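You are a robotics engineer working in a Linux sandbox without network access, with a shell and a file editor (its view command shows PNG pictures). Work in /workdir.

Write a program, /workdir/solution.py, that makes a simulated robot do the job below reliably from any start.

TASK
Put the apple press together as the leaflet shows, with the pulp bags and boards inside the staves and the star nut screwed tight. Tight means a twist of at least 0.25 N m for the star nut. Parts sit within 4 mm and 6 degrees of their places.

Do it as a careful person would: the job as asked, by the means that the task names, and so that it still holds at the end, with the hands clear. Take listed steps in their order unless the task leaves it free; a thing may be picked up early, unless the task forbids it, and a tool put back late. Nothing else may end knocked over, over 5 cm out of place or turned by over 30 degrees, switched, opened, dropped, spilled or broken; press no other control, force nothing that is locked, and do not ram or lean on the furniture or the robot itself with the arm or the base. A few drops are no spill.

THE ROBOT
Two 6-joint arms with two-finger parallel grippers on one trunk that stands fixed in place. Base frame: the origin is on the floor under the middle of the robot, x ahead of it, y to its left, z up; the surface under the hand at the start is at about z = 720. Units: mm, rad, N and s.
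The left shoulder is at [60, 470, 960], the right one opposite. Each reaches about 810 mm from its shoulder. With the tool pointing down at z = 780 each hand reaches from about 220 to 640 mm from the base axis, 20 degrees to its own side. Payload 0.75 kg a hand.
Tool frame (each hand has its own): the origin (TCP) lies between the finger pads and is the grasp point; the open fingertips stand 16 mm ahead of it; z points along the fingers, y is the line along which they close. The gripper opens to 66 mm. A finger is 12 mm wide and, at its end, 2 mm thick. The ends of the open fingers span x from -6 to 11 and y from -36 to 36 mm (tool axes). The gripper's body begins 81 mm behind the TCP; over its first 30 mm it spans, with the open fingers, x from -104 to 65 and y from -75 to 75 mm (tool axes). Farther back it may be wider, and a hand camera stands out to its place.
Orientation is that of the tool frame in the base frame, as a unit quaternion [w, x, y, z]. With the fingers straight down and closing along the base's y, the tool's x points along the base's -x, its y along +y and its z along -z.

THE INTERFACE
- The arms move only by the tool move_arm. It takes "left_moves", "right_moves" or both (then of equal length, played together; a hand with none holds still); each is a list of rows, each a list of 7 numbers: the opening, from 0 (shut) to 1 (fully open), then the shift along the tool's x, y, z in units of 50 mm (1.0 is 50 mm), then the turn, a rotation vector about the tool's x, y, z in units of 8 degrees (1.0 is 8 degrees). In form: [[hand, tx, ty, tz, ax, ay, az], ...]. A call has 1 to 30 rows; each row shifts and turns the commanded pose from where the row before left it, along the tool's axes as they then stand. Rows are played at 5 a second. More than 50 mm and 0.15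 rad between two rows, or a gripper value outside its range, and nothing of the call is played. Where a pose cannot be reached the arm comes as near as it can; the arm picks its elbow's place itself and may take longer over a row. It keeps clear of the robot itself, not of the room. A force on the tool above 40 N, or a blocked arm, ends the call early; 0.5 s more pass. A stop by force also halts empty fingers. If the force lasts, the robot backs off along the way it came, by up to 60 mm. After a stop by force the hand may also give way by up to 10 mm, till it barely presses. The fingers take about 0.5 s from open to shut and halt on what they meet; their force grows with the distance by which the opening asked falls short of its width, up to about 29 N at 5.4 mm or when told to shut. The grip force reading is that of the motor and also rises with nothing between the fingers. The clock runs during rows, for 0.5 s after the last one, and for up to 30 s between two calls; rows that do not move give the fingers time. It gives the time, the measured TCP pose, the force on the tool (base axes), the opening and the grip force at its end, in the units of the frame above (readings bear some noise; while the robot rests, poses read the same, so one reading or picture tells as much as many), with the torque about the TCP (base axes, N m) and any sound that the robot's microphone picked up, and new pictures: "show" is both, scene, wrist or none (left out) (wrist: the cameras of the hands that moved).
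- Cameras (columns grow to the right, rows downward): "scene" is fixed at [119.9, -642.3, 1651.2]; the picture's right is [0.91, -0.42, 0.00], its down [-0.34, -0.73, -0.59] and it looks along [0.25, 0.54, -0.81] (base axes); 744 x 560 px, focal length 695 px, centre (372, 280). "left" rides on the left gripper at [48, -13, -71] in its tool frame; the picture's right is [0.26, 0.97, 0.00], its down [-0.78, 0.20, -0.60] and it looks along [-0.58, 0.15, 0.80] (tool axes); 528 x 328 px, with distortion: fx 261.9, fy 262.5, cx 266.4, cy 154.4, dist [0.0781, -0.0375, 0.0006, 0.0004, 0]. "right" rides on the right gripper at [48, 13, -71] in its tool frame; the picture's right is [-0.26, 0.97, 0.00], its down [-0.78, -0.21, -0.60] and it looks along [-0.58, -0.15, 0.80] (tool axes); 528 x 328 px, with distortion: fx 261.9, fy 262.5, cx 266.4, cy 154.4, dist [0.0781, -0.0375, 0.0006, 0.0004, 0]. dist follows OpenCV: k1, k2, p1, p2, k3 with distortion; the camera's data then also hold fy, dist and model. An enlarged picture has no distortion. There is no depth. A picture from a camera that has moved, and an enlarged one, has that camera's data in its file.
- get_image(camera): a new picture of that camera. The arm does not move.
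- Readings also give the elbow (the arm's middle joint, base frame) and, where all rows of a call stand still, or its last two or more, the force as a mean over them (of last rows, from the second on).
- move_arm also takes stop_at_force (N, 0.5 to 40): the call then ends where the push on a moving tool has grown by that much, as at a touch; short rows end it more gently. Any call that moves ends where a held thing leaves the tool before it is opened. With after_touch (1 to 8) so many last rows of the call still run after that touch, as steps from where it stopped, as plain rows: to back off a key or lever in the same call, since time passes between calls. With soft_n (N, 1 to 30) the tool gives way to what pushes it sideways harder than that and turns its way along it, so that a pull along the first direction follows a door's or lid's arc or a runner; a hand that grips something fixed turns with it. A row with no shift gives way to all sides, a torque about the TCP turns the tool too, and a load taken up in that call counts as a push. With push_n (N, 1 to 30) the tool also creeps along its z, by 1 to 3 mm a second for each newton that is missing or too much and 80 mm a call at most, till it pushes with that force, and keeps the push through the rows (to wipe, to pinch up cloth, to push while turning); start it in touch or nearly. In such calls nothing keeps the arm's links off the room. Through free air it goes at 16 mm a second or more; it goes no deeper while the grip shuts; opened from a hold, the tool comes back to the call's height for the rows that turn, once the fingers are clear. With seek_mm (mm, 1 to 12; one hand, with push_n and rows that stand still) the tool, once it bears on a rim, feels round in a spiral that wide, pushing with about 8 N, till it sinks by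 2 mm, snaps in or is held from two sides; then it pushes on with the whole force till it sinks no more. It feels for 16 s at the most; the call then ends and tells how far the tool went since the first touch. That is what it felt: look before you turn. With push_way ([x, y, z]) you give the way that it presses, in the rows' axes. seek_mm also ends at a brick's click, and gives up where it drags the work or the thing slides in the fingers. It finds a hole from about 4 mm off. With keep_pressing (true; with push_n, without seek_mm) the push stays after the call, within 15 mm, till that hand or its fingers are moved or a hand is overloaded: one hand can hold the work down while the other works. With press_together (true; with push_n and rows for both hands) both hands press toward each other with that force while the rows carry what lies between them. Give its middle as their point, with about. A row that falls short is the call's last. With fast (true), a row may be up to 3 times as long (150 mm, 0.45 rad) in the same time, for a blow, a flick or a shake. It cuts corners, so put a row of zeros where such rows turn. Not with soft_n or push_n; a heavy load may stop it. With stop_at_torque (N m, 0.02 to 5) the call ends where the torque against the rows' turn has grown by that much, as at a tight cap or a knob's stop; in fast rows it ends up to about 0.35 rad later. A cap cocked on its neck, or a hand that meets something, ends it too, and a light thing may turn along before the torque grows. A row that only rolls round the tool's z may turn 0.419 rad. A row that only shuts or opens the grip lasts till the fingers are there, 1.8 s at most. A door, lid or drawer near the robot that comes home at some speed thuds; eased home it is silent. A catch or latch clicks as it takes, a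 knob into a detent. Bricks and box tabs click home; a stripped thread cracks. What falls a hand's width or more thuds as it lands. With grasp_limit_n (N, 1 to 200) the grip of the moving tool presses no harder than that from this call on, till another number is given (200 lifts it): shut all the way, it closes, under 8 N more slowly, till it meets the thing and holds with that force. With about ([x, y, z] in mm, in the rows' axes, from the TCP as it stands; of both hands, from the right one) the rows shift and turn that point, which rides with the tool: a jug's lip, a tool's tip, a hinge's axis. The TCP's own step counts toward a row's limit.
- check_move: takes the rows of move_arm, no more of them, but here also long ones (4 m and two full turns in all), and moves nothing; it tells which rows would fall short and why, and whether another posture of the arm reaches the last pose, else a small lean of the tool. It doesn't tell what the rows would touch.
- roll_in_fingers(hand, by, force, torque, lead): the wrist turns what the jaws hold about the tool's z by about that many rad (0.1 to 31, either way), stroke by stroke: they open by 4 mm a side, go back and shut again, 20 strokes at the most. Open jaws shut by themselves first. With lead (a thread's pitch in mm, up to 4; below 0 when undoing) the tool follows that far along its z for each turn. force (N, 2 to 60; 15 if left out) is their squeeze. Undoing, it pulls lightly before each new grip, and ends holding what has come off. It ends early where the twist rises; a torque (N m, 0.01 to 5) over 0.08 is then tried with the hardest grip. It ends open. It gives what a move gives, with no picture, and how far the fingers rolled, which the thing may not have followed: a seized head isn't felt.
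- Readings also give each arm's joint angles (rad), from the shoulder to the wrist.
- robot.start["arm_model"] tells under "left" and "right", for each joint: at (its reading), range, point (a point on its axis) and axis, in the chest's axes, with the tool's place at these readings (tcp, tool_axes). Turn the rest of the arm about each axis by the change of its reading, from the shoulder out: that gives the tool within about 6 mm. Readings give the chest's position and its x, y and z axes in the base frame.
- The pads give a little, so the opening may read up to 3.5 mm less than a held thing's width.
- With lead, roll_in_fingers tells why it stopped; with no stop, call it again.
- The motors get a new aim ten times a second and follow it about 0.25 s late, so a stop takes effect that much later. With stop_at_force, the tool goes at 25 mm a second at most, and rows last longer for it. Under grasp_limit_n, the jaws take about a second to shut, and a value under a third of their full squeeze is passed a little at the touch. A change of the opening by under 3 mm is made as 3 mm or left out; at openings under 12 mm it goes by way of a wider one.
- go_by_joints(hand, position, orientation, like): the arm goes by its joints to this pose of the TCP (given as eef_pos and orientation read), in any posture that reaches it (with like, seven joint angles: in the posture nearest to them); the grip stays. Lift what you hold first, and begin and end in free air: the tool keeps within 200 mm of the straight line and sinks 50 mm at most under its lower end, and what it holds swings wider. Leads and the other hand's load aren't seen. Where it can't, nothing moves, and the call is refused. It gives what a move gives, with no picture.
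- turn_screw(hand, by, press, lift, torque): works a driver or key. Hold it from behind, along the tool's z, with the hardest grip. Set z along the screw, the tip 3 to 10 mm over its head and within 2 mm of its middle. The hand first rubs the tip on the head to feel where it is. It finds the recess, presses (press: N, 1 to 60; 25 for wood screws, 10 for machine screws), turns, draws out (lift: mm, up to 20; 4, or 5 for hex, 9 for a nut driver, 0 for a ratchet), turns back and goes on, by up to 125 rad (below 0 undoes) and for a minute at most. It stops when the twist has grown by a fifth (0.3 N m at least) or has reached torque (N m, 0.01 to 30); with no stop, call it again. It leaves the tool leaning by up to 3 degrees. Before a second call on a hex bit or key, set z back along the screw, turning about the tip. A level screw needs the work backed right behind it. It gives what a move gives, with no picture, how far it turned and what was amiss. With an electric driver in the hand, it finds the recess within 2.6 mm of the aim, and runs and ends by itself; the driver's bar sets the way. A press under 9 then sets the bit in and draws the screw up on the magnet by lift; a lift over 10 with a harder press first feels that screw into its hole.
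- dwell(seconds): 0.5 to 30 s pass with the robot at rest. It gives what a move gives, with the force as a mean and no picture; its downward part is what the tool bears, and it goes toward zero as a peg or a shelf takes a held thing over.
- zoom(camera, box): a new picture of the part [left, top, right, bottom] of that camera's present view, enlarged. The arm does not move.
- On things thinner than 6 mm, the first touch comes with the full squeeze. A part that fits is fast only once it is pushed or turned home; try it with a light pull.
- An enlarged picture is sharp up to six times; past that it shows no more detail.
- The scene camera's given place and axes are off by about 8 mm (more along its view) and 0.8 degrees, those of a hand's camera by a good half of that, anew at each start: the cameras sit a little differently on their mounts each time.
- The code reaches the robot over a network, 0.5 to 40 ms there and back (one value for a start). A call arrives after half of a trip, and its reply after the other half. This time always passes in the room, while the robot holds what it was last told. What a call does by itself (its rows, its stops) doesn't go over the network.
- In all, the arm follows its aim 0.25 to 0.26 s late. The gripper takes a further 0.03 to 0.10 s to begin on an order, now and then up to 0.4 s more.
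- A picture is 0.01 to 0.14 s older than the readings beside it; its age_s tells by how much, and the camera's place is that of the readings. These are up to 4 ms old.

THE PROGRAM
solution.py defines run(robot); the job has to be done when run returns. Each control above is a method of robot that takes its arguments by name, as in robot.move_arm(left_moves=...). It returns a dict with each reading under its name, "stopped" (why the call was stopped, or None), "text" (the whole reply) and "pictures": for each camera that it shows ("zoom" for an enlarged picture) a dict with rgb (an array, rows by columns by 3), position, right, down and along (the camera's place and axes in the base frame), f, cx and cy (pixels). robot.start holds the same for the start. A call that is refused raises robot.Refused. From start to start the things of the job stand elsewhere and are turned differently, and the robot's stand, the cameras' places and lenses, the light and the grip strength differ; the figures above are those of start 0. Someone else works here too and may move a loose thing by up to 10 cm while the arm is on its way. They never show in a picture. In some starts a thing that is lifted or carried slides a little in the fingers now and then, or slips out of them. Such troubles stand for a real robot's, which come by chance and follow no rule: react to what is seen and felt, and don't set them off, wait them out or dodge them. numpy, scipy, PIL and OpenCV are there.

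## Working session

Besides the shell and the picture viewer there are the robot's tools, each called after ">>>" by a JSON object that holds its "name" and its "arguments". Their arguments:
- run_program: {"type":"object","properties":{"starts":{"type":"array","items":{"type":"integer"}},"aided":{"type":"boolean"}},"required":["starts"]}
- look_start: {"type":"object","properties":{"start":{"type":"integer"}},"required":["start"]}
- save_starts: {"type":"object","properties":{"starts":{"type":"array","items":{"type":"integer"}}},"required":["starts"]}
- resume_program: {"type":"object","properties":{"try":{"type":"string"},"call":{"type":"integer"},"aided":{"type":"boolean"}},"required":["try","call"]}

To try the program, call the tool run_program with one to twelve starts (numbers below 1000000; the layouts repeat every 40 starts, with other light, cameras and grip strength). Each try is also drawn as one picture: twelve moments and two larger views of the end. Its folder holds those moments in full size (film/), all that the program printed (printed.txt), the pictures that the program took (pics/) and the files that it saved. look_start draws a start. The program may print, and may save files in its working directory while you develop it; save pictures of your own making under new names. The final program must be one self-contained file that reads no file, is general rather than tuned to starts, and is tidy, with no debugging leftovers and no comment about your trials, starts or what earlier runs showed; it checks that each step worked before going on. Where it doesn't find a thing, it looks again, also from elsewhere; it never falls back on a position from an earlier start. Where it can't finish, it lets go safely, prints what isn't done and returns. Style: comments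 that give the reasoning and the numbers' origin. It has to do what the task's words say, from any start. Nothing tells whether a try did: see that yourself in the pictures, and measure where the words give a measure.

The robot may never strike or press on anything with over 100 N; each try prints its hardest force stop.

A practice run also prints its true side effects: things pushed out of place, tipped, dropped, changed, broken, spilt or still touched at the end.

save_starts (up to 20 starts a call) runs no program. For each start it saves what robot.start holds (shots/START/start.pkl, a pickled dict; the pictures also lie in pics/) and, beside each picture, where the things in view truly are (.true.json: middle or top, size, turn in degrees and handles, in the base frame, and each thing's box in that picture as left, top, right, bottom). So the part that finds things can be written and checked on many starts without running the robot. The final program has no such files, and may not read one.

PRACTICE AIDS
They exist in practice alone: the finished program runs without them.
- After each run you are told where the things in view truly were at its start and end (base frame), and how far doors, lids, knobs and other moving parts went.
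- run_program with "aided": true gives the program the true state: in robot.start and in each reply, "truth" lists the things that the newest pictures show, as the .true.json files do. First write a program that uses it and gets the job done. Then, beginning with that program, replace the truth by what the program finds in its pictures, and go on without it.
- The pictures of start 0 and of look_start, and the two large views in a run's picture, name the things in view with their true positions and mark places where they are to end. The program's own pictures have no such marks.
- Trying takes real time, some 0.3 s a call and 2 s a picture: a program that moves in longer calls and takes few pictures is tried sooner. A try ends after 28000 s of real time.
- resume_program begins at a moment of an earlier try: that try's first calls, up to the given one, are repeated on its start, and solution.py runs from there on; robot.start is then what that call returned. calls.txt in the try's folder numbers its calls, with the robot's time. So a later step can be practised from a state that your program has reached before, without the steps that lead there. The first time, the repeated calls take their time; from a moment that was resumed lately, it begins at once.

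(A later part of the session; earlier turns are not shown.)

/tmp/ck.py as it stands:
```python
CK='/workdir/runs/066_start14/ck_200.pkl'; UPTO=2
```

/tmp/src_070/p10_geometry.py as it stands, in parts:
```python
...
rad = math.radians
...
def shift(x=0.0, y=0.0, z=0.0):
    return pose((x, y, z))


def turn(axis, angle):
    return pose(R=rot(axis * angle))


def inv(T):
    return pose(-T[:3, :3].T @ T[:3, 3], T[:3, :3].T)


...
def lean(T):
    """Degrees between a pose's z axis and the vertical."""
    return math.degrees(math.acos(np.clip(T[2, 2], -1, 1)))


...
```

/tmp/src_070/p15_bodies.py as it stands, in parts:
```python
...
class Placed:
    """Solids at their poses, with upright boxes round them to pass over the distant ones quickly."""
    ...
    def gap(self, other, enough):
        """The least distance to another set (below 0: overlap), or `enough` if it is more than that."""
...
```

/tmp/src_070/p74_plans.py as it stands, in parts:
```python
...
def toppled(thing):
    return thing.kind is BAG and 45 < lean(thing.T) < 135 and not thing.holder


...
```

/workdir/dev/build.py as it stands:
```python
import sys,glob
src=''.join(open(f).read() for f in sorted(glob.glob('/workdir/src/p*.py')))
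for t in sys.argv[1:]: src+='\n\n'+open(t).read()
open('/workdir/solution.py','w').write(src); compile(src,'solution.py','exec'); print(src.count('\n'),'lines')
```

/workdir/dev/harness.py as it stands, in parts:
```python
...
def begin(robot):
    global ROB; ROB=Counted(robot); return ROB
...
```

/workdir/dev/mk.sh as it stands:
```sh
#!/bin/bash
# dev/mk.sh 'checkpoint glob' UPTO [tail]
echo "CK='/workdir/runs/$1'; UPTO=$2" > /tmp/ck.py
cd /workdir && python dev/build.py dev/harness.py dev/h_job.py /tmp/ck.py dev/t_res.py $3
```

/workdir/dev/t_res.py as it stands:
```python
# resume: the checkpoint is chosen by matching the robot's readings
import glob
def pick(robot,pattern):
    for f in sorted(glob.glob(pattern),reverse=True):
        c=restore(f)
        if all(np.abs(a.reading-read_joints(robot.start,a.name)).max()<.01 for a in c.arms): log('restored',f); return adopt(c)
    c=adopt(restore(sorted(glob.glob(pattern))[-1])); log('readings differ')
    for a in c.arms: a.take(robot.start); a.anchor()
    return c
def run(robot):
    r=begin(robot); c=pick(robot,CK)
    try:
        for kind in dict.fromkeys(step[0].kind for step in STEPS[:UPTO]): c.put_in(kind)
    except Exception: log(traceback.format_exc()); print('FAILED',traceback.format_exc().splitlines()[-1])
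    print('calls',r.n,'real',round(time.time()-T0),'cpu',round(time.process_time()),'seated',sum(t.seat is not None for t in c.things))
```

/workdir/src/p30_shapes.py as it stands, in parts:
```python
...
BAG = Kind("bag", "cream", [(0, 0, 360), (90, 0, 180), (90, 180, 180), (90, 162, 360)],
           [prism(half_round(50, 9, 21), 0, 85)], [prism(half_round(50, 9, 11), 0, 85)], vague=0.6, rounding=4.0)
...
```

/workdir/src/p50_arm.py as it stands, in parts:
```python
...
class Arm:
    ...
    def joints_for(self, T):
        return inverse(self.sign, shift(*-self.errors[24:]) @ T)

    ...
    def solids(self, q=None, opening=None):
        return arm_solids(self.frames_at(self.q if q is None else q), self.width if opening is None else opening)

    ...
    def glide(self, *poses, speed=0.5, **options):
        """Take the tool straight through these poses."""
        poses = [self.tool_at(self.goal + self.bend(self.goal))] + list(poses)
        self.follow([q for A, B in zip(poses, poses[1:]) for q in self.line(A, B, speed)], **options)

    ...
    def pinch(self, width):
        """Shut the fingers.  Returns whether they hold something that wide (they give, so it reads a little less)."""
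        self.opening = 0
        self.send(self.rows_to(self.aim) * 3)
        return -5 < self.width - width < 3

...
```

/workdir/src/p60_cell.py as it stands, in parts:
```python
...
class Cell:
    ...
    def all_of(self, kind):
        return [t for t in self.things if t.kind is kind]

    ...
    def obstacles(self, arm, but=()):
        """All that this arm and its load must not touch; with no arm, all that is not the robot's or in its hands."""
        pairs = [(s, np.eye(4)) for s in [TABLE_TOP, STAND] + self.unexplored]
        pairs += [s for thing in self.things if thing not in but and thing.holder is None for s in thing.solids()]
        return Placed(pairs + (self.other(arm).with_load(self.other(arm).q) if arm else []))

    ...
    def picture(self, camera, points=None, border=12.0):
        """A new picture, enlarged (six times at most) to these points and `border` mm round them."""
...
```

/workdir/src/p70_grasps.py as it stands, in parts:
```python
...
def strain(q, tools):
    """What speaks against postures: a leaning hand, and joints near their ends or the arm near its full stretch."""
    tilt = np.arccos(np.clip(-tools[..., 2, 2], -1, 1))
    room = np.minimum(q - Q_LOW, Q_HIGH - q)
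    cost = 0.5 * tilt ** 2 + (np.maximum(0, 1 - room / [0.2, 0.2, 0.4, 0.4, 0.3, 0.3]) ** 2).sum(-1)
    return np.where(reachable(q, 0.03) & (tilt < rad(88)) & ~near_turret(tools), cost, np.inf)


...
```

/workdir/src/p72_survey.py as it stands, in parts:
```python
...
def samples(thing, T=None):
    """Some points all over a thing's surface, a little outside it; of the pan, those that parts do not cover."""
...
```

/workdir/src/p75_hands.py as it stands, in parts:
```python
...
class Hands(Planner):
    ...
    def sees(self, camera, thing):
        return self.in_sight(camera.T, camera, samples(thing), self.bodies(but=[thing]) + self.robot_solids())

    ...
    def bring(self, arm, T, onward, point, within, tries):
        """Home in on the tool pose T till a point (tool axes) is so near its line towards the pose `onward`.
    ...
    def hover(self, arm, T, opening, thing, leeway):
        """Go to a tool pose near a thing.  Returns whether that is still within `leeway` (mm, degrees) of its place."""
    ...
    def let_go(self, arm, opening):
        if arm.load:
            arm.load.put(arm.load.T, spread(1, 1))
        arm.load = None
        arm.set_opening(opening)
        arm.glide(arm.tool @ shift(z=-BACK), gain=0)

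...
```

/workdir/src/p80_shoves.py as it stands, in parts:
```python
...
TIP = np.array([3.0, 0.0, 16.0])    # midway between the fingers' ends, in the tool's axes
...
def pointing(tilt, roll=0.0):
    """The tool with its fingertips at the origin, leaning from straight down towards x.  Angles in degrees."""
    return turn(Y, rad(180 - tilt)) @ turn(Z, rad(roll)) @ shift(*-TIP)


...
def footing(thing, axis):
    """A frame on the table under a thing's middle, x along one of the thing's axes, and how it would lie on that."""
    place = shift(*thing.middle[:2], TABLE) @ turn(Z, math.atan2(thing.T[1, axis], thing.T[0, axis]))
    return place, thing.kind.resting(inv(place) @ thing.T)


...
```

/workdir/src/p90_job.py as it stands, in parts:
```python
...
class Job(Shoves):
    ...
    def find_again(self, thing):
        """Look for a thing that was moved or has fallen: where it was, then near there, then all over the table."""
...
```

View /tmp/v.png

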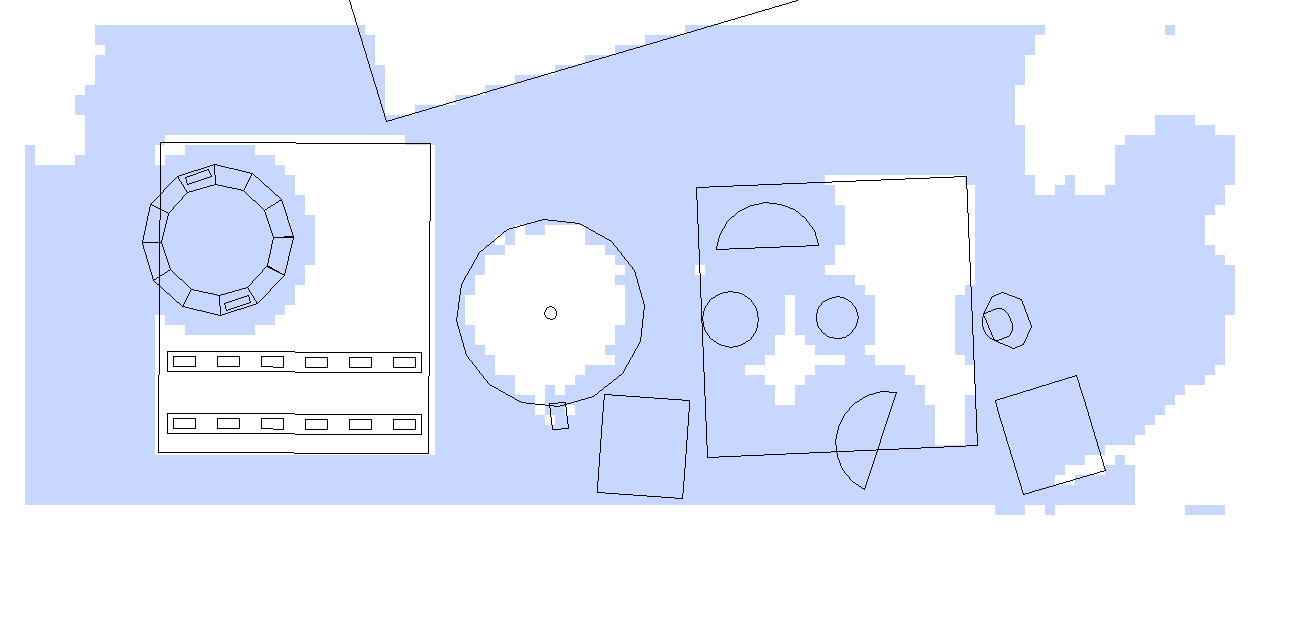

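```bash
cd /workdir; ls dev | tr '\n' ' '; cat > dev/t_corner.py <<'E'
def corner(bag,end,d,tilt,flip):
    place,rest=footing(bag,2); F=place@turn(Z,math.pi*end)@shift(-42.5,0,41)
    return F,F@shift(d*math.sin(rad(tilt))**2,0,-d*math.sin(rad(tilt))*math.cos(rad(tilt)))@pointing(tilt,90*flip)
def snap(c,th,name):
    ps=[c.picture(cam,samples(th),50) for cam in c.cameras if c.sees(cam,th)>.1]
    cv2.imwrite(f'{name}.jpg',np.hstack([cv2.resize(p.rgb,(480,320)) for p in ps])[...,::-1])
def run(robot):
    r=begin(robot); c=pick(robot,CK); bag=[b for b in c.all_of(BAG) if toppled(b)][0]; arm=c.arms[1]
    for n,(d,tilt) in enumerate(((22,45),(12,45),(22,35),(22,55))):
        opts=[]
        for end in (0,1):
            for flip in (1,-1):
                F,T=corner(bag,end,d,tilt,flip); q=arm.joints_for(np.array([T@shift(z=-45),T,shift(z=30)@T])); g=min(Placed(arm.solids(x,56)).gap(c.obstacles(None,[bag]),10) for x in q)
                opts.append((strain(q,np.array([T]*3)).max()+100*(g<3),end,flip,g))
        print(opts); _,end,flip,_=min(opts); F,T=corner(bag,end,d,tilt,flip)
        c.hover(arm,T@shift(z=-45),56,bag,(9,9)); F,T=corner(bag,end,d,tilt,flip)
        arm.glide(T,speed=.3); c.bring(arm,T,T@shift(z=10),TIP,1.5,2); snap(c,bag,f'c{n}a')
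        arm.pinch(30); w=[arm.width]; snap(c,bag,f'c{n}b'); piv=F@shift(85,0,-41)
        for a in (8,16):
            arm.glide(piv@turn(Y,rad(a))@inv(piv)@T,speed=.15,gain=0); w.append(arm.width)
        snap(c,bag,f'c{n}c'); print(d,tilt,'widths',w)
        arm.glide(T,speed=.15,gain=0); c.let_go(arm,56); c.find_again(bag); print(bag.middle,lean(bag.T))
E
dev/mk.sh '075_start47/ck_109.pkl' 1 dev/t_corner.py
```

```text
build.py cal9.pkl cal9.py d.py dropsim.py dv.py e_lib.py feas.py feas2.py feas3.py h_job.py harness.py kin1.py lay lg.sh lib0.py m.py mat1.py mk.sh mock.py mont.py pan1.py pan2.py pl.py plansim.py plansim2.py rp.py rt.py servo.py sh1.py sh2.py sh3.py shape.py sub.py t_drop.py t_e1.py t_e2.py t_e3.py t_e4.py t_job.py t_n1.py t_n2.py t_n3.py t_n4.py t_res.py t_self.py t_snap.py t_survey.py t_sv.py t_sv2.py v0.py why.py x_bag.py x_bag_press.py x_board.py x_coax.py x_lib.py 3425 lines
```

>>> {"name": "resume_program", "arguments": {"try": "075_start47", "call": 109}}

```text
start 47: the program crashed; ended at 217 s after 10 calls; force stops 0; side effects: none; picture: runs/076_start47/film.png
truly, at the start (base frame, mm): apple press pan middle [475.0, 73.0, 810.0], turned -85.0 degrees; oak stave middle [372.0, 440.0, 789.0], turned -90.0 degrees; oak stave middle [372.0, 396.0, 789.0], turned -90.0 degrees; oak stave middle [372.0, 352.0, 789.0], turned -90.0 degrees; oak stave middle [372.0, 308.0, 789.0], turned -90.0 degrees; oak stave middle [372.0, 264.0, 789.0], turned -90.0 degrees; oak stave middle [372.0, 220.0, 789.0], turned -90.0 degrees; oak stave middle [434.0, 440.0, 789.0], turned -90.0 degrees; oak stave middle [434.0, 396.0, 789.0], turned -90.0 degrees; oak stave middle [434.0, 352.0, 789.0], turned -90.0 degrees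; oak stave middle [434.0, 308.0, 789.0], turned -90.0 degrees; oak stave middle [434.0, 264.0, 789.0], turned -90.0 degrees; oak stave middle [434.0, 220.0, 789.0], turned -90.0 degrees; basket hoop middle [555.0, 407.0, 751.0], turned 18.0 degrees; pulp bag middle [351.0, -83.0, 771.0], turned 0.0 degrees; half-round pressing board middle [574.0, -141.0, 737.0], turned -87.0 degrees
truly, at the end (base frame, mm): apple press pan middle [475.0, 73.0, 810.0], turned -85.0 degrees; oak stave middle [372.0, 440.0, 789.0], turned -90.0 degrees; oak stave middle [372.0, 396.0, 789.0], turned -90.0 degrees; oak stave middle [372.0, 352.0, 789.0], turned -90.0 degrees; oak stave middle [372.0, 308.0, 789.0], turned -90.0 degrees; oak stave middle [372.0, 264.0, 789.0], turned -90.0 degrees; oak stave middle [372.0, 220.0, 789.0], turned -90.0 degrees; oak stave middle [434.0, 440.0, 789.0], turned -90.0 degrees; oak stave middle [434.0, 396.0, 789.0], turned -90.0 degrees; oak stave middle [434.0, 352.0, 789.0], turned -90.0 degrees; oak stave middle [434.0, 308.0, 789.0], turned -90.0 degrees; oak stave middle [434.0, 264.0, 789.0], turned -90.0 degrees; oak stave middle [434.0, 220.0, 789.0], turned -90.0 degrees; basket hoop middle [555.0, 407.0, 751.0], turned 18.0 degrees; pulp bag middle [351.0, -83.0, 771.0], turned 0.0 degrees; half-round pressing board middle [574.0, -141.0, 737.0], turned -87.0 degrees
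[(np.float64(0.3084251375340425), 0, 1, np.float64(9.140349954996736)), (np.float64(0.3084251375340425), 0, -1, np.float64(9.140349954996736)), (np.float64(0.3084251375340425), 1, 1, np.float64(7.812870486482893)), (np.float64(0.3084251375340425), 1, -1, np.float64(7.6589874467197205))]
Traceback (most recent call last):
  File "solution.py", line 3421, in run
    arm.pinch(30); w=[arm.width]; snap(c,bag,f'c{n}b'); piv=F@shift(85,0,-41)
    ~~~~~~~~~^^^^
  File "solution.py", line 1163, in pinch
    self.send(self.rows_to(self.aim) * 3)
    ~~~~~~~~~^^^^^^^^^^^^^^^^^^^^^^^^^^^^
  File "solution.py", line 1097, in send
    raise Interrupted(self, why)
<run_path>.Interrupted: stopped in row 2 (right hand): the held thing left the tool; the commanded pose is now the measured one
```

```bash
cd /workdir && wc -l src/*.py && cat src/p80_shoves.py
```

```text
   114 src/p10_geometry.py
   165 src/p15_bodies.py
    73 src/p20_kinematics.py
   128 src/p30_shapes.py
   132 src/p40_belief.py
   314 src/p45_pictures.py
   247 src/p50_arm.py
   179 src/p60_cell.py
   105 src/p65_search.py
   214 src/p70_grasps.py
   507 src/p72_survey.py
   204 src/p74_plans.py
   293 src/p75_hands.py
   256 src/p80_shoves.py
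   293 src/p90_job.py
  3224 total


# ------------------------------------------------------------------ shoves
# What no pinch can get hold of is first moved with the fingertips.  A toppled bag is wider than the fingers open,
# so it is steered to the work board and tipped up over that board's edge.  A flat thing that lies too far out
# is dragged nearer, and one that has landed on its edge is felled.

TIP = np.array([3.0, 0.0, 16.0])    # midway between the fingers' ends, in the tool's axes
OVERHANG = 0.3                      # the share of a thing's radius that may stick out over the table's edge
PUSHES = list(product((30, 70, 120), (130, -130, 320, -320, 1e5)))      # lengths and radii


def pointing(tilt, roll=0.0):
    """The tool with its fingertips at the origin, leaning from straight down towards x.  Angles in degrees."""
    return turn(Y, rad(180 - tilt)) @ turn(Z, rad(roll)) @ shift(*-TIP)


def bend(length, radius):
    """The pose reached by going so far along x while turning left with this radius."""
    return shift(y=radius) @ turn(Z, length / radius) @ shift(y=-radius)


def footing(thing, axis):
    """A frame on the table under a thing's middle, x along one of the thing's axes, and how it would lie on that."""
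    place = shift(*thing.middle[:2], TABLE) @ turn(Z, math.atan2(thing.T[1, axis], thing.T[0, axis]))
    return place, thing.kind.resting(inv(place) @ thing.T)


class Shove:
    """Tool poses that should leave a thing at `end`: in free air, just short of it, a row apart, and in free air."""

    def __init__(self, cell, thing, tools, opening, end):
        self.thing, self.opening, self.end, self.cost = thing, opening, end, np.inf
        ways = np.array([tools, tools @ shift(*TIP) @ turn(Z, math.pi) @ shift(*-TIP)])     # the hand either way round
        options = [(strain(q, tools).max(), arm, tools, q) for arm in cell.arms
                   for tools, q in zip(ways, arm.joints_for(ways)) if np.abs(np.diff(q, axis=0)).max() < 0.5]
        for cost, arm, tools, q in sorted((o for o in options if o[0] < np.inf), key=lambda o: o[0]):
            obstacles = cell.obstacles(None, but=[thing])
            solids = (arm.solids(posture, opening) for posture in [*q[1:-2:4], *q[[-2, -1, 0]]])
            if all(Placed(s[:2]).gap(obstacles, 2) >= 2 and Placed(s[2:]).gap(obstacles, 8) >= 8 for s in solids):
                self.cost, self.arm, self.tools = cost, arm, tools
                break

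    def __bool__(self):
        return bool(self.cost < np.inf)


class Shoves(Hands):
    """Planning and making shoves."""

    def open_lane(self, thing, poses):
        """Whether a thing can slide on through these poses, off a work board perhaps, but never against one."""
        corners, others = thing.kind.solids[0].corners, self.neighbours(thing)
        was_over, room = self.on_board(apply(poses[0], corners), 4).any(), Placed(thing.solids(poses[0])).gap(others, 6)
        core = corners + OVERHANG * (thing.kind.mesh.middle - corners)
        for T in poses[1:]:
            over = self.on_board(apply(T, corners), -3).any()
            if (over > was_over or not self.uncluttered(apply(T, core)).all()
                    or Placed(thing.solids(T)).gap(others, 6) < room):
                return False
            was_over = over
        return True

    # A toppled bag.  It lies as `rest` on the frame `place`, and is pushed along that frame's x.

    def tipping(self, bag, place, rest, edge):
        """Push the bag's far end till its foot meets an edge, and on in an arc about that edge till it stands."""
        x, y, _ = (inv(edge) @ place)[:3, 3]
        pivot = edge @ shift(0, y, BOARD_TOP - TABLE)
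        end = pivot @ turn(Y, math.pi / 2) @ inv(pivot) @ edge @ shift(-42.5, y) @ rest
        if not (-120 < x < -40 and abs(y) < 110 and abs(heading(inv(edge) @ place)) < rad(20)
                and self.open_lane(bag, [place @ rest, edge @ shift(-47, y) @ rest])
                and Placed(bag.solids(end)).gap(self.neighbours(bag), 20) >= 20):
            return None
        # The tips start 24 mm up its end face, 6 mm short of it.  These radii keep them on it with 5 to 15 N.
        arc = [pivot @ pose(rot(Y * rad(a)) @ X * -np.interp(a, (10, 45, 80), (80, 78, 84)))
               @ pointing(np.interp(a, (14, 60), (30, 20))) for a in np.linspace(10, 97, 13)]
        # Where something is in a finger's way, the tips keep closer together and off the middle, and start steeper.
        for (short, up, tilt), (opening, aside) in product(((53, 24, 30), (51, 28, 16)),
                                                           ((20, 0), (14, 0), (14, 6), (14, -6), (14, 11), (14, -11))):
            start = pose(apply(place, (-short, 0, up)), edge[:3, :3]) @ pointing(tilt)
            shares = np.arange(0, 1, 7 / apart(arc[0], start)[0])
            tools = [start @ shift(z=-55), *(nudged(start, difference(arc[0], start) * s) for s in shares), *arc,
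                     shift(z=40) @ arc[-1]]
            shove = Shove(self, bag, pose(aside * edge[:3, 1]) @ tools, opening, end)
            if shove:
                shove.cost += abs(aside) / 6 + max(abs(y) - 75, 0) / 10     # near a corner it stands less firmly
                return shove
        return None

    def steering(self, bag, place, rest, length, radius):
        """Push the bag with the fingertips well apart, so that it follows them round a bend."""
        places = [place @ bend(s, radius) for s in range(-10, length + 1, 5)]
        level = self.level_under(BAG, places[-1], rest, OVERHANG)
        if not (level and self.open_lane(bag, [p @ rest for p in places[2::4] + places[-1:]])):
            return None
        # Its end is flat and high.  Its side is met low down, or it would roll; there it either slopes or overhangs.
        low = 12 + (BOARD_TOP - TABLE) * self.on_board(place[None, :3, 3])[0]
        stances = ([(47, 25, 30), (47, 28, 14), (48, 30, 4)] if abs(rest[0, 2]) > 0.7 else
                   [(50, low, 15), (50, low, 30)] if rest[2, 1] > 0 else [(36, low, 50)])
        for x, z, tilt in stances:
            tools = np.array(places + [places[-3]]) @ shift(-x, 0, z) @ pointing(tilt)
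            tools = np.array([tools[0] @ shift(z=-55), *tools, tools[-1] @ shift(z=-55)])
            shove = Shove(self, bag, tools, 44, shift(z=level - TABLE) @ places[-1] @ rest)
            if shove:
                return shove
        return None

    def righting(self, bag):
        """The first shove on the best way to stand a bag up: some pushes, as in parking, and then the tip."""
        quarters = [turn(Z, rad(90 * k)) for k in range(4)]
        edges = [footing(*self.all_of(MAT), 0)[0] @ quarter @ shift(-135) for quarter in quarters]

        place, rest = footing(bag, 2)
        goals = [edge @ shift(-75, y) for edge in edges for y in range(-90, 91, 30)
                 if self.tipping(bag, edge @ shift(-75, y), rest, edge)]
        goals = np.reshape(goals, (-1, 4, 4))

        def remoteness(T):
            far = np.linalg.norm(goals[:, :2, 3] - apply(T, BAG.mesh.middle)[:2], axis=1)
            return np.min(np.maximum(far - 25, 0) / 35 + 2.5 * np.abs(goals[:, :3, 1] @ T[:3, 2]), initial=20)

        # The most promising way is followed up first, and a push is worked out only when its turn has come.
        queue, been, best = [(0, 0, place, rest, None, None)], set(), (np.inf, None)
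        while queue and queue[0][0] < best[0] and len(been) < 300:
            _, cost, place, rest, push, first = queue.pop(0)
            there = place @ bend(*push) if push else place
            key = (*np.round(there[:2, 3] / 20), *np.round((there @ rest)[:2, 2] * 4))
            shove = push and key not in been and self.steering(bag, place, rest, *push)
            if push and not shove:
                continue
            been.add(key)
            cost, first = cost + (shove.cost / 2 if push else 0), first or shove
            for place, rest in [(there @ quarter, inv(quarter) @ rest) for quarter in quarters]:
                lengthwise = abs(rest[0, 2]) > 0.7
                for tip in filter(None, (self.tipping(bag, place, rest, edge) for edge in edges if lengthwise)):
                    best = min(best, (cost + tip.cost, first or tip), key=lambda b: b[0])
                for push in PUSHES:
                    further = cost + (1 if lengthwise else 1.4) + push[0] / 200
                    queue.append((further + remoteness(place @ bend(*push) @ rest), further, place, rest, push, first))
            queue.sort(key=lambda entry: entry[0])
        return best[1]

    # A flat thing out of reach.

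    def holds_on(self, thing, arm):
        """Tool poses and openings with which one pad's edge bears on a thing's top and the other finger hangs free.

        The fingers are slippery but for their pads, which face each other.  So the hand leans, and is rolled so that
        one finger is the lower by most of the thing's height.
        """
        points, body = apply(thing.T, thing.kind.mesh.points), Placed(thing.solids())
        rim, drop = points[points[:, 2] > points[:, 2].max() - 2.5], min(np.ptp(points[:, 2]) - 5, 12)
        away = thing.middle - shoulder(arm.sign)
        for point in rim[::len(rim) // 16 + 1]:
            point = point + 9 * unit((thing.middle - point) * [1, 1, 0])
            for tilt, aside, roll in product((28, 36, 44, 52), (0, 20, -20), (90, 65, 115)):
                opening = drop / (math.sin(rad(tilt)) * math.sin(rad(roll)))
                T = (pose(point) @ turn(Z, math.atan2(away[1], away[0]) + rad(aside)) @ pointing(tilt, roll)
                     @ shift(y=-opening / 2))
                if opening > 12 and Placed(hand_solids(T, opening)[1:2]).gap(body, 4) >= 4:
                    yield T, opening

    def dragging(self, thing):
        """The drag that best brings a flat thing towards where it can be taken."""
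        arm, (place, rest), drags = self.nearest_arm(thing.middle), footing(thing, 0), []
        home = unit((shoulder(arm.sign) - thing.middle) * [1, 1, 0])
        for degrees, length in product(range(-90, 91, 30), (40, 70, 100)):
            way = [pose(rot(Z * rad(degrees)) @ home * s) for s in range(0, length + 1, 5)]
            if self.level_under(thing.kind, way[-1] @ place, rest) and self.open_lane(thing, way[::2] @ thing.T):
                taking = self.taking(Berth(self, thing, way[-1] @ thing.T, LIFT, 8.5))
                drags.append((min(taking, 3 * DETOUR) + abs(degrees) / 60 - way[-1][:3, 3] @ home / 100, way))
        holds = list(self.holds_on(thing, arm))
        for _, way in sorted(drags, key=lambda d: d[0])[:4]:
            path = np.array([shift(z=30), shift(z=8), *way, shift(z=40) @ way[-1]])
            best = min((Shove(self, thing, path @ T, opening, way[-1] @ thing.T) for T, opening in holds),
                       key=lambda shove: shove.cost, default=None)
            if best:
                best.tools[2:-1] = shift(z=-8) @ best.tools[2:-1]       # the soft arm then presses with about 6 N
                return best
        return None

    # Anything else.

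    def jab(self, thing, place, end):
        """A push along x from a frame within a thing, with the hand leaning that way or else as its reach demands."""
        away, body = thing.middle - shoulder(self.nearest_arm(thing.middle).sign), Placed(thing.solids())
        for aim, tilt in product((heading(place), math.atan2(away[1], away[0])), (30, 15, 50)):
            line = np.array([pose(apply(place, X * s)) @ turn(Z, aim) @ pointing(tilt) for s in range(-120, 40, 4)])
            k = next((k for k, T in enumerate(line[:-8]) if Placed(hand_solids(T, 14)).gap(body, 1) < 1), 0)
            tools = [line[k - 3] @ shift(z=-55), *line[k - 3:k + 8], line[k + 5], line[k + 5] @ shift(z=-55)]
            shove = k >= 3 and Shove(self, thing, np.array(tools), 14, end)
            if shove:
                return shove
        return None

    def poking(self, thing):
        """The short push that does most good, if any: it fells what stands on edge and shifts what is hemmed in."""
        points, others, pokes = apply(thing.T, thing.kind.mesh.points), self.neighbours(thing), []

        def plight(T):
            taking = self.taking(Berth(self, thing, T, LIFT, 5))
            return min(taking, 4 * DETOUR) - Placed(thing.solids(T)).gap(others, 60) / 20

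        foot = shift(z=points[:, 2].min() - TABLE) @ footing(thing, 2 * (45 < lean(thing.T) < 135))[0]
        for place in [foot @ turn(Z, rad(degrees)) for degrees in range(0, 360, 30)]:
            along, aside, up = apply(inv(place), points).T
            front, top = float(along.max()), float(up.max())
            thin = front < 0.35 * top
            motion = shift(front) @ turn(Y, math.pi / 2) @ shift(-front) if thin else shift(28)
            end = place @ motion @ inv(place) @ thing.T
            # What is to slide is met low down or, if something is in the way there, near its top.
            aims = [(0, np.clip(top / 2, 7, 24))] * (not thin) + [(aside[up > top - 3].mean(), top - 11)] * (top > 30)
            shove = self.open_lane(thing, [thing.T, end]) and next(
                filter(None, (self.jab(thing, place @ shift(0, *aim), end) for aim in aims)), None)
            if shove:
                pokes.append((plight(end) + shove.cost / 2 - 3 * thin, shove))
        cost, shove = min(pokes, key=lambda poke: poke[0], default=(np.inf, None))
        return shove if cost < plight(thing.T) else None

    def handy(self, thing):
        return not toppled(thing) and self.taking(self.source(thing)) < 3 * DETOUR

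    def coaxing(self, thing):
        """A shove that leads straight to a thing's being handy, if there is one."""
        if thing.kind in (BOARD, BLOCK, WASHER):
            return self.poking(thing) if 15 < lean(thing.T) < 165 else self.dragging(thing)
        return toppled(thing) and self.righting(thing)

    def hindrance(self, thing):
        """A loose part that has to be moved aside, with nearer ones perhaps, before a thing can be got at."""
        things = self.things
        parts = [t for t in things if t.kind in (BOARD, BLOCK, WASHER, NUT) and t is not thing and not t.seat
                 and math.dist(t.middle, thing.middle) < 300 and self.handy(t)]
        for part in sorted(parts, key=lambda t: math.dist(t.middle, thing.middle)):
            self.things = [t for t in self.things if t is not part]
            if self.handy(thing) or self.coaxing(thing):
                break
        else:
            part = None
        self.things = things
        return part

    def make(self, shove):
        """Returns False if the thing is no longer where the plan took it to be."""
        arm, tools = shove.arm, shove.tools
        self.go(self.other(arm), HOME)
        if not self.hover(arm, tools[0], shove.opening, shove.thing, (3, 4)):
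            return False
        arm.glide(tools[1], speed=0.3)
        self.bring(arm, tools[1], tools[3], TIP, 1.5, 3)
        arm.glide(tools[2], speed=0.15, gain=0)
        arm.follow(list(arm.joints_for(tools[3:-1])), gain=0)
        arm.glide(tools[-1], speed=0.15, gain=0)
        shove.thing.put(shove.end, spread(4, 4))
        return True
```

```bash
cd /workdir && cat src/p90_job.py
```

```text
# --------------------------------------------------------------------- job

NUT_DOWN = 171.5        # the washer's top, over the table
TWIST = 0.45            # N m beyond the joints' friction.  The task asks 0.25; at about 1.1 the whole press turns.
FREE_RUN = rad(1200)    # the nut has 4 1/4 turns to go, so after its first stroke it surely runs free this far
CREEP = rad(4)          # a tight nut's twist grows by 0.1 N m a degree, so such a step cannot turn the press


class Job(Shoves):
    """The leaflet's steps, each part checked in its place before the next."""

    def __init__(self, robot):
        super().__init__(robot)
        self.tight, self.turned = False, 0.0
        self.friction = [0.15]      # the torques read on the nut while it ran free

    def held(self):
        return [arm.load for arm in self.arms if arm.load]

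    def haunts(self, thing):
        """The hollows under a thing into which it may have dropped: its seats, and the sockets of the staves."""
        seats = [seat for step in STEPS for seat in self.open_seats(step) if seat.kind is thing.kind]
        places = [self.pan.T @ seat.local for seat in seats]
        if thing.kind is STAVE:
            places += [T for T in self.all_of(TRAY)[0].T @ SOCKETS if self.vacant(STAVE, T)]
        aside = [np.linalg.norm((apply(T, thing.kind.mesh.middle) - thing.middle)[:2]) for T in places]
        return [places[k] for k in np.argsort(aside)[:2] if aside[k] < 25]

    def find_in_hand(self, thing):
        """Look for a held thing that may have swung far round between the pads.  Returns whether it was seen."""
        arm, before = thing.holder, thing.local
        for degrees in (25, -25, 50, -50, 0):
            thing.put(arm.tool @ shift(*PAD) @ turn(Y, rad(degrees)) @ shift(*-PAD) @ before, spread(1, 1), arm)
            if self.look(thing, [spread((5, 1, 5), (2, 9, 2))], arm.tool @ shift(*PAD), least=0.4):
                return True
        return False

    def set_down(self, thing):
        """Put a held thing on the table by feel: standing or lying if it can be, or else just as it is held."""
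        arm, rests = thing.holder, [rest for rest, _ in thing.kind.rests] + [thing.kind.resting(thing.T)]
        transfer = self.park(self.source(thing), rests)
        self.approach(arm, transfer.target.way[-1] @ transfer.goal @ transfer.grasp)
        self.sink(arm, transfer.goal, -2.0)
        self.let_go(arm, arm.gripped + 12)

    def find_pan_again(self):
        """Look for it with a free hand's camera.  It still stands flat, with all that is in it."""
        before, arm = self.pan.T, self.nearest_arm(self.pan.middle)
        arm = self.other(arm) if arm.load else arm

        def likeness(T):
            # It looks the same every 30 degrees, and is taken to have turned by the least of these.
            self.pan.put(shift(*(T - before)[:2, 3]) @ before @ turn(Z, wrap(heading(inv(before) @ T), rad(30))),
                         spread((5, 5, 0.1), (0.03, 0.03, 4)))
            return self.fit(self.pan, [picture]).likeness

        for _ in range(3):
            q = self.viewpoint(arm, samples(self.pan), (300, 450), (40, 85), lambda _, q: -2 * effort(arm.q, q), 0.7)
            if q is not None:
                self.go(arm, q)
                picture = self.picture(arm.camera, samples(self.pan), 110)
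                near = around(before[:3, 3], 130)
                best = max([before] + search_level(PAN, [picture], near, TABLE, 4), key=likeness)
                if likeness(best) > LIKE_ENOUGH and self.sight_pan(picture):
                    if apart(self.pan.T, before)[0] < 4:        # then it was the scene camera that was off
                        self.belief.restart(self.scene.block, np.diag(self.scene.doubt ** 2))
                        self.sighted.pop(self.scene, None)
                    return
                likeness(before)
        raise Stuck("the pan was lost")

    def find_again(self, thing):
        """Look for a thing that was moved or has fallen: where it was, then near there, then all over the table."""
        if thing is self.pan:
            return self.find_pan_again()
        if thing.holder and not thing.holder.dropped:
            if self.find_in_hand(thing):
                return
            self.set_down(thing)
        near, arm, thing.seat = around(thing.middle, 140), thing.holder, None
        places = [thing.T] if thing in self.things and not arm else []
        self.things = [t for t in self.things if t is not thing]
        if arm:
            print(f"A {thing.kind.name} has slipped out of the fingers.")
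            thing.put(thing.T, spread(4, 4))
            arm.load = None
            self.let_go(arm, arm.gripped + 8)
        if any(self.examine(thing, T) for T in places or self.haunts(thing)):
            return
        for region, least in ((near, SURE), (WORK_AREA, SURE), (near, UNSURE)):
            if self.track_down(thing, self.cover(region, 3), region, least):
                return
        raise Stuck(f"a {thing.kind.name} was lost")

    def recover(self, thing):
        """Find a thing again, and then each loose part that it seems to touch, which it may have pushed aside."""
        self.find_again(thing)
        for other in [t for kind in GRASPS for t in self.loose(kind) if t is not thing and not t.holder]:
            if Placed(other.solids()).gap(Placed(thing.solids()), 2) < 2 and not thing.holder:
                self.find_again(other)

    def draw_off(self, arm):
        """Get an arm that was stopped off whatever it has met."""
        if arm.dropped:
            raise Lost(arm.load)
        if arm.load:
            arm.glide(shift(z=25) @ arm.tool, gain=0)
        else:
            self.let_go(arm, arm.width + 8)

    def attempt(self, step, *arguments):
        """Try a step.  If it is cut short, make sure again of where things are and return None."""
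        try:
            return step(*arguments)
        except Stuck as trouble:
            print("Trying another way:", trouble)
            return None
        except (Interrupted, Lost) as trouble:
            print("Making sure again:", trouble)
            troubles = [trouble]
        for _ in range(6):
            try:
                if isinstance(troubles[-1], Lost):
                    self.recover(troubles[-1].thing)
                else:
                    self.draw_off(troubles[-1].arm)
                troubles.pop()
            except (Interrupted, Lost) as trouble:
                troubles = [t for t in troubles if isinstance(t, Lost)] + [trouble]
            if not troubles:
                return None
        raise Stuck("one mishap led to another")

    def coax(self, things):
        """Do something about one of these things, none of which is handy.  Returns False if nothing can be done."""
        for remedy, thing in product((self.coaxing, self.hindrance, self.poking), things):
            found = remedy(thing)
            if isinstance(found, Thing):
                if self.take(self.park(self.source(found), [found.kind.rests[0][0]])):
                    self.set_down(found)
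            elif found and self.make(found):
                self.recover(thing)
            if found:
                return True
        return False

    def move_once(self, seat, things, detour, whim, leeway):
        """One transfer towards a seat.  Returns the thing if it was put down or is held out, else None."""
        if any(thing.kind is not seat.kind for thing in self.held()):
            return self.set_down(*self.held())
        if not (self.held() or any(map(self.handy, things))) and self.coax(things):
            return None
        transfer = self.plan(seat, self.held() or things, detour, whim)
        thing = transfer.source.thing
        if not (thing.holder is transfer.arm or self.take(transfer)):
            return None
        if not transfer.target.way:
            self.approach(transfer.arm, transfer.goal @ inv(thing.local))
            return thing
        if not self.deliver(transfer, leeway if transfer.target.seat else (10, 2.5)):
            return None
        if not self.look(thing, [spread(0.5, 0.5), spread((4, 4, 1), (2, 2, 5)), spread((8, 8, 2), 10)]):
            raise Lost(thing)
        if not transfer.target.seat and max(apart(levelled(thing, transfer.goal), thing.T)) < 5:
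            thing.put(levelled(thing, transfer.goal), spread((0.8, 0.8, 0.3), (0.3, 0.3, 0.8)))
        return thing

    def fill(self, seat):
        things, stops, failures = self.loose(seat.kind), 0, 0
        for attempt in range(25):
            # The task allows 4 mm and 6 degrees.  Some of that is kept for what the cameras may miss, and a
            # board has to leave room for the staves as well.
            leeway = np.minimum(np.array((2.0, 3.2) if seat.kind is BOARD else (2.8, 4.0)) + attempt / 12, (3.2, 4.8))
            # Each stop makes another less welcome, lest a part be passed to and fro.  A failing hold is given up.
            detour = -DETOUR if self.held() and failures % 6 == 5 else DETOUR * 3 ** min(stops, 3)
            moved = self.attempt(self.move_once, seat, things, detour, min(0.4 * failures, 1.5), leeway)
            for thing in self.loose(seat.kind):
                if not thing.holder and (misfit(thing, self.pan.T @ seat.local) < leeway + 0.5).all():
                    thing.put(levelled(thing, self.pan.T @ seat.local), spread(0.8, 0.8), self.pan)
                    thing.seat = seat
                    return
            stops, failures = (stops + 1, 0) if moved else (stops, failures + 1)
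            things = [moved] if moved else things if failures < 3 else self.loose(seat.kind)
        raise Stuck(f"a {seat.kind.name} would not go into its place")

    # The nut.

    def follow_nut(self, nut):
        """See how far round and down the nut is.  Returns its height over the washer."""
        if not self.look(nut, [spread((0.5, 0.5, 1), (0.3, 0.3, 4)), spread(3, (2, 2, 15))]):
            raise Lost(nut)
        return nut.T[2, 3] - TABLE - NUT_DOWN

    def spin(self, arm, nut, tool, stroke):
        """A quick stroke on a nut that should run free.  If it does not, all further strokes are slow."""
        try:
            self.wind(arm, tool, nut.T, stroke, gain=0, stop_at_torque=TWIST)
            free = arm.torque < TWIST
        except Interrupted:
            free = False
        self.turned += stroke if free else FREE_RUN

    def creep(self, arm, nut, tool, stroke):
        """A stroke of small steps.  The nut is tight where the twist has grown and the hand is held back."""
        for step in range(round(stroke / CREEP)):
            start = wound(tool, nut.T, step * CREEP)
            self.wind(arm, start, nut.T, CREEP, gain=0)
            twist, behind = arm.torque - max(np.median(self.friction), 0.15), heading(arm.tool @ inv(start)) + CREEP
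            if twist > TWIST and (behind > rad(1.5) or twist > 1.8 * TWIST):
                self.tight = True
                return
            self.friction.append(arm.torque)

    def screw(self, nut):
        """Stroke by stroke, with the hand leaning as far as its reach demands."""
        berths = [Berth(self, nut, nut.T, [], 8.5, toll, stroke=stroke) for toll, stroke in STROKES]
        grip = Transfer(self.arms, [(berth, Held(nut, berth.grasps)) for berth in berths])
        if not grip:
            raise Stuck("no hand can turn the nut")
        arm, stroke = grip.chosen().arm, grip.source.stroke
        self.watch(arm, samples(nut), self.sweep(arm, nut.T @ grip.grasp, nut.T, stroke), nut)
        if not self.reach(grip):
            return
        start = nut.T
        for _ in range(round(3 * 2 * math.pi / stroke)):
            height, tool = self.follow_nut(nut), nut.T @ grip.grasp
            # A nut that has slipped round is taken anew.
            if apart(arm.tool, tool)[1] > 8 or apart(nut.T, start)[1] > 15 or not arm.pinch(grip.width):
                break
            quick = self.turned + stroke <= FREE_RUN and height > 1.5
            (self.spin if quick else self.creep)(arm, nut, shift(z=-1) @ tool, stroke)
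            turned = wrap(heading(tool @ inv(arm.tool)) - stroke / 2) + stroke / 2
            nut.put(wound(nut.T, nut.T, turned) @ turn(Z, stroke), spread((0.5, 0.5, 1), (0.5, 0.5, 2)), self.pan)
            arm.set_opening(FULL_OPENING)
            if turned < stroke - rad(6) or self.tight:
                break
            end = shift(z=-PITCH * stroke / (2 * math.pi)) @ wound(tool, nut.T, stroke)
            self.wind(arm, end, nut.T, -stroke, gain=0.3)
        self.let_go(arm, FULL_OPENING)

    def tighten(self):
        nut, = self.all_of(NUT)
        for _ in range(10):
            if np.linalg.norm((nut.T - self.pan.T)[:2, 3]) > 8:
                nut.seat, self.turned = None, 0.0
                self.fill(NUT_SEAT)
            nut.seat = NUT_SEAT
            self.attempt(self.screw, nut)
            if self.tight:
                return
        raise Stuck("the nut would not come tight")

    # The whole job.

    def put_in(self, kind):
        self.later = self.order(kind)
        for seat in list(self.later):
            del self.later[seat]
            self.fill(seat)
        print(f"Step done: {kind.name}")

    def work(self):
        for arm in self.arms:
            arm.anchor()
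        self.survey()
        for kind in dict.fromkeys(step[0].kind for step in STEPS):
            self.put_in(kind)
        self.tighten()

    def undone(self):
        names = [seat.kind.name for step in STEPS for seat in self.open_seats(step)]
        parts = [f"put in {names.count(name)} x {name}" for name in dict.fromkeys(names)]
        return ", ".join(parts + ["screw the nut tight"] * (not self.tight))

    def withdraw(self):
        """Leave with empty hands, clear of the work."""
        for _ in range(4):
            for thing in self.held():
                self.attempt(self.set_down, thing)
        for arm in sorted(self.arms, key=lambda a: np.linalg.norm(a.tool[:3, 3] - shoulder(a.sign))):
            self.go(arm, HOME)


def run(robot):
    job = Job(robot)
    for step in (job.work, job.withdraw):
        try:
            step()
        except (Stuck, Lost, Interrupted, robot.Refused) as trouble:
            print("Stopped:", trouble)
    print("Not done: " + job.undone() if job.undone() else "The press is put together and its nut is tight.")
```

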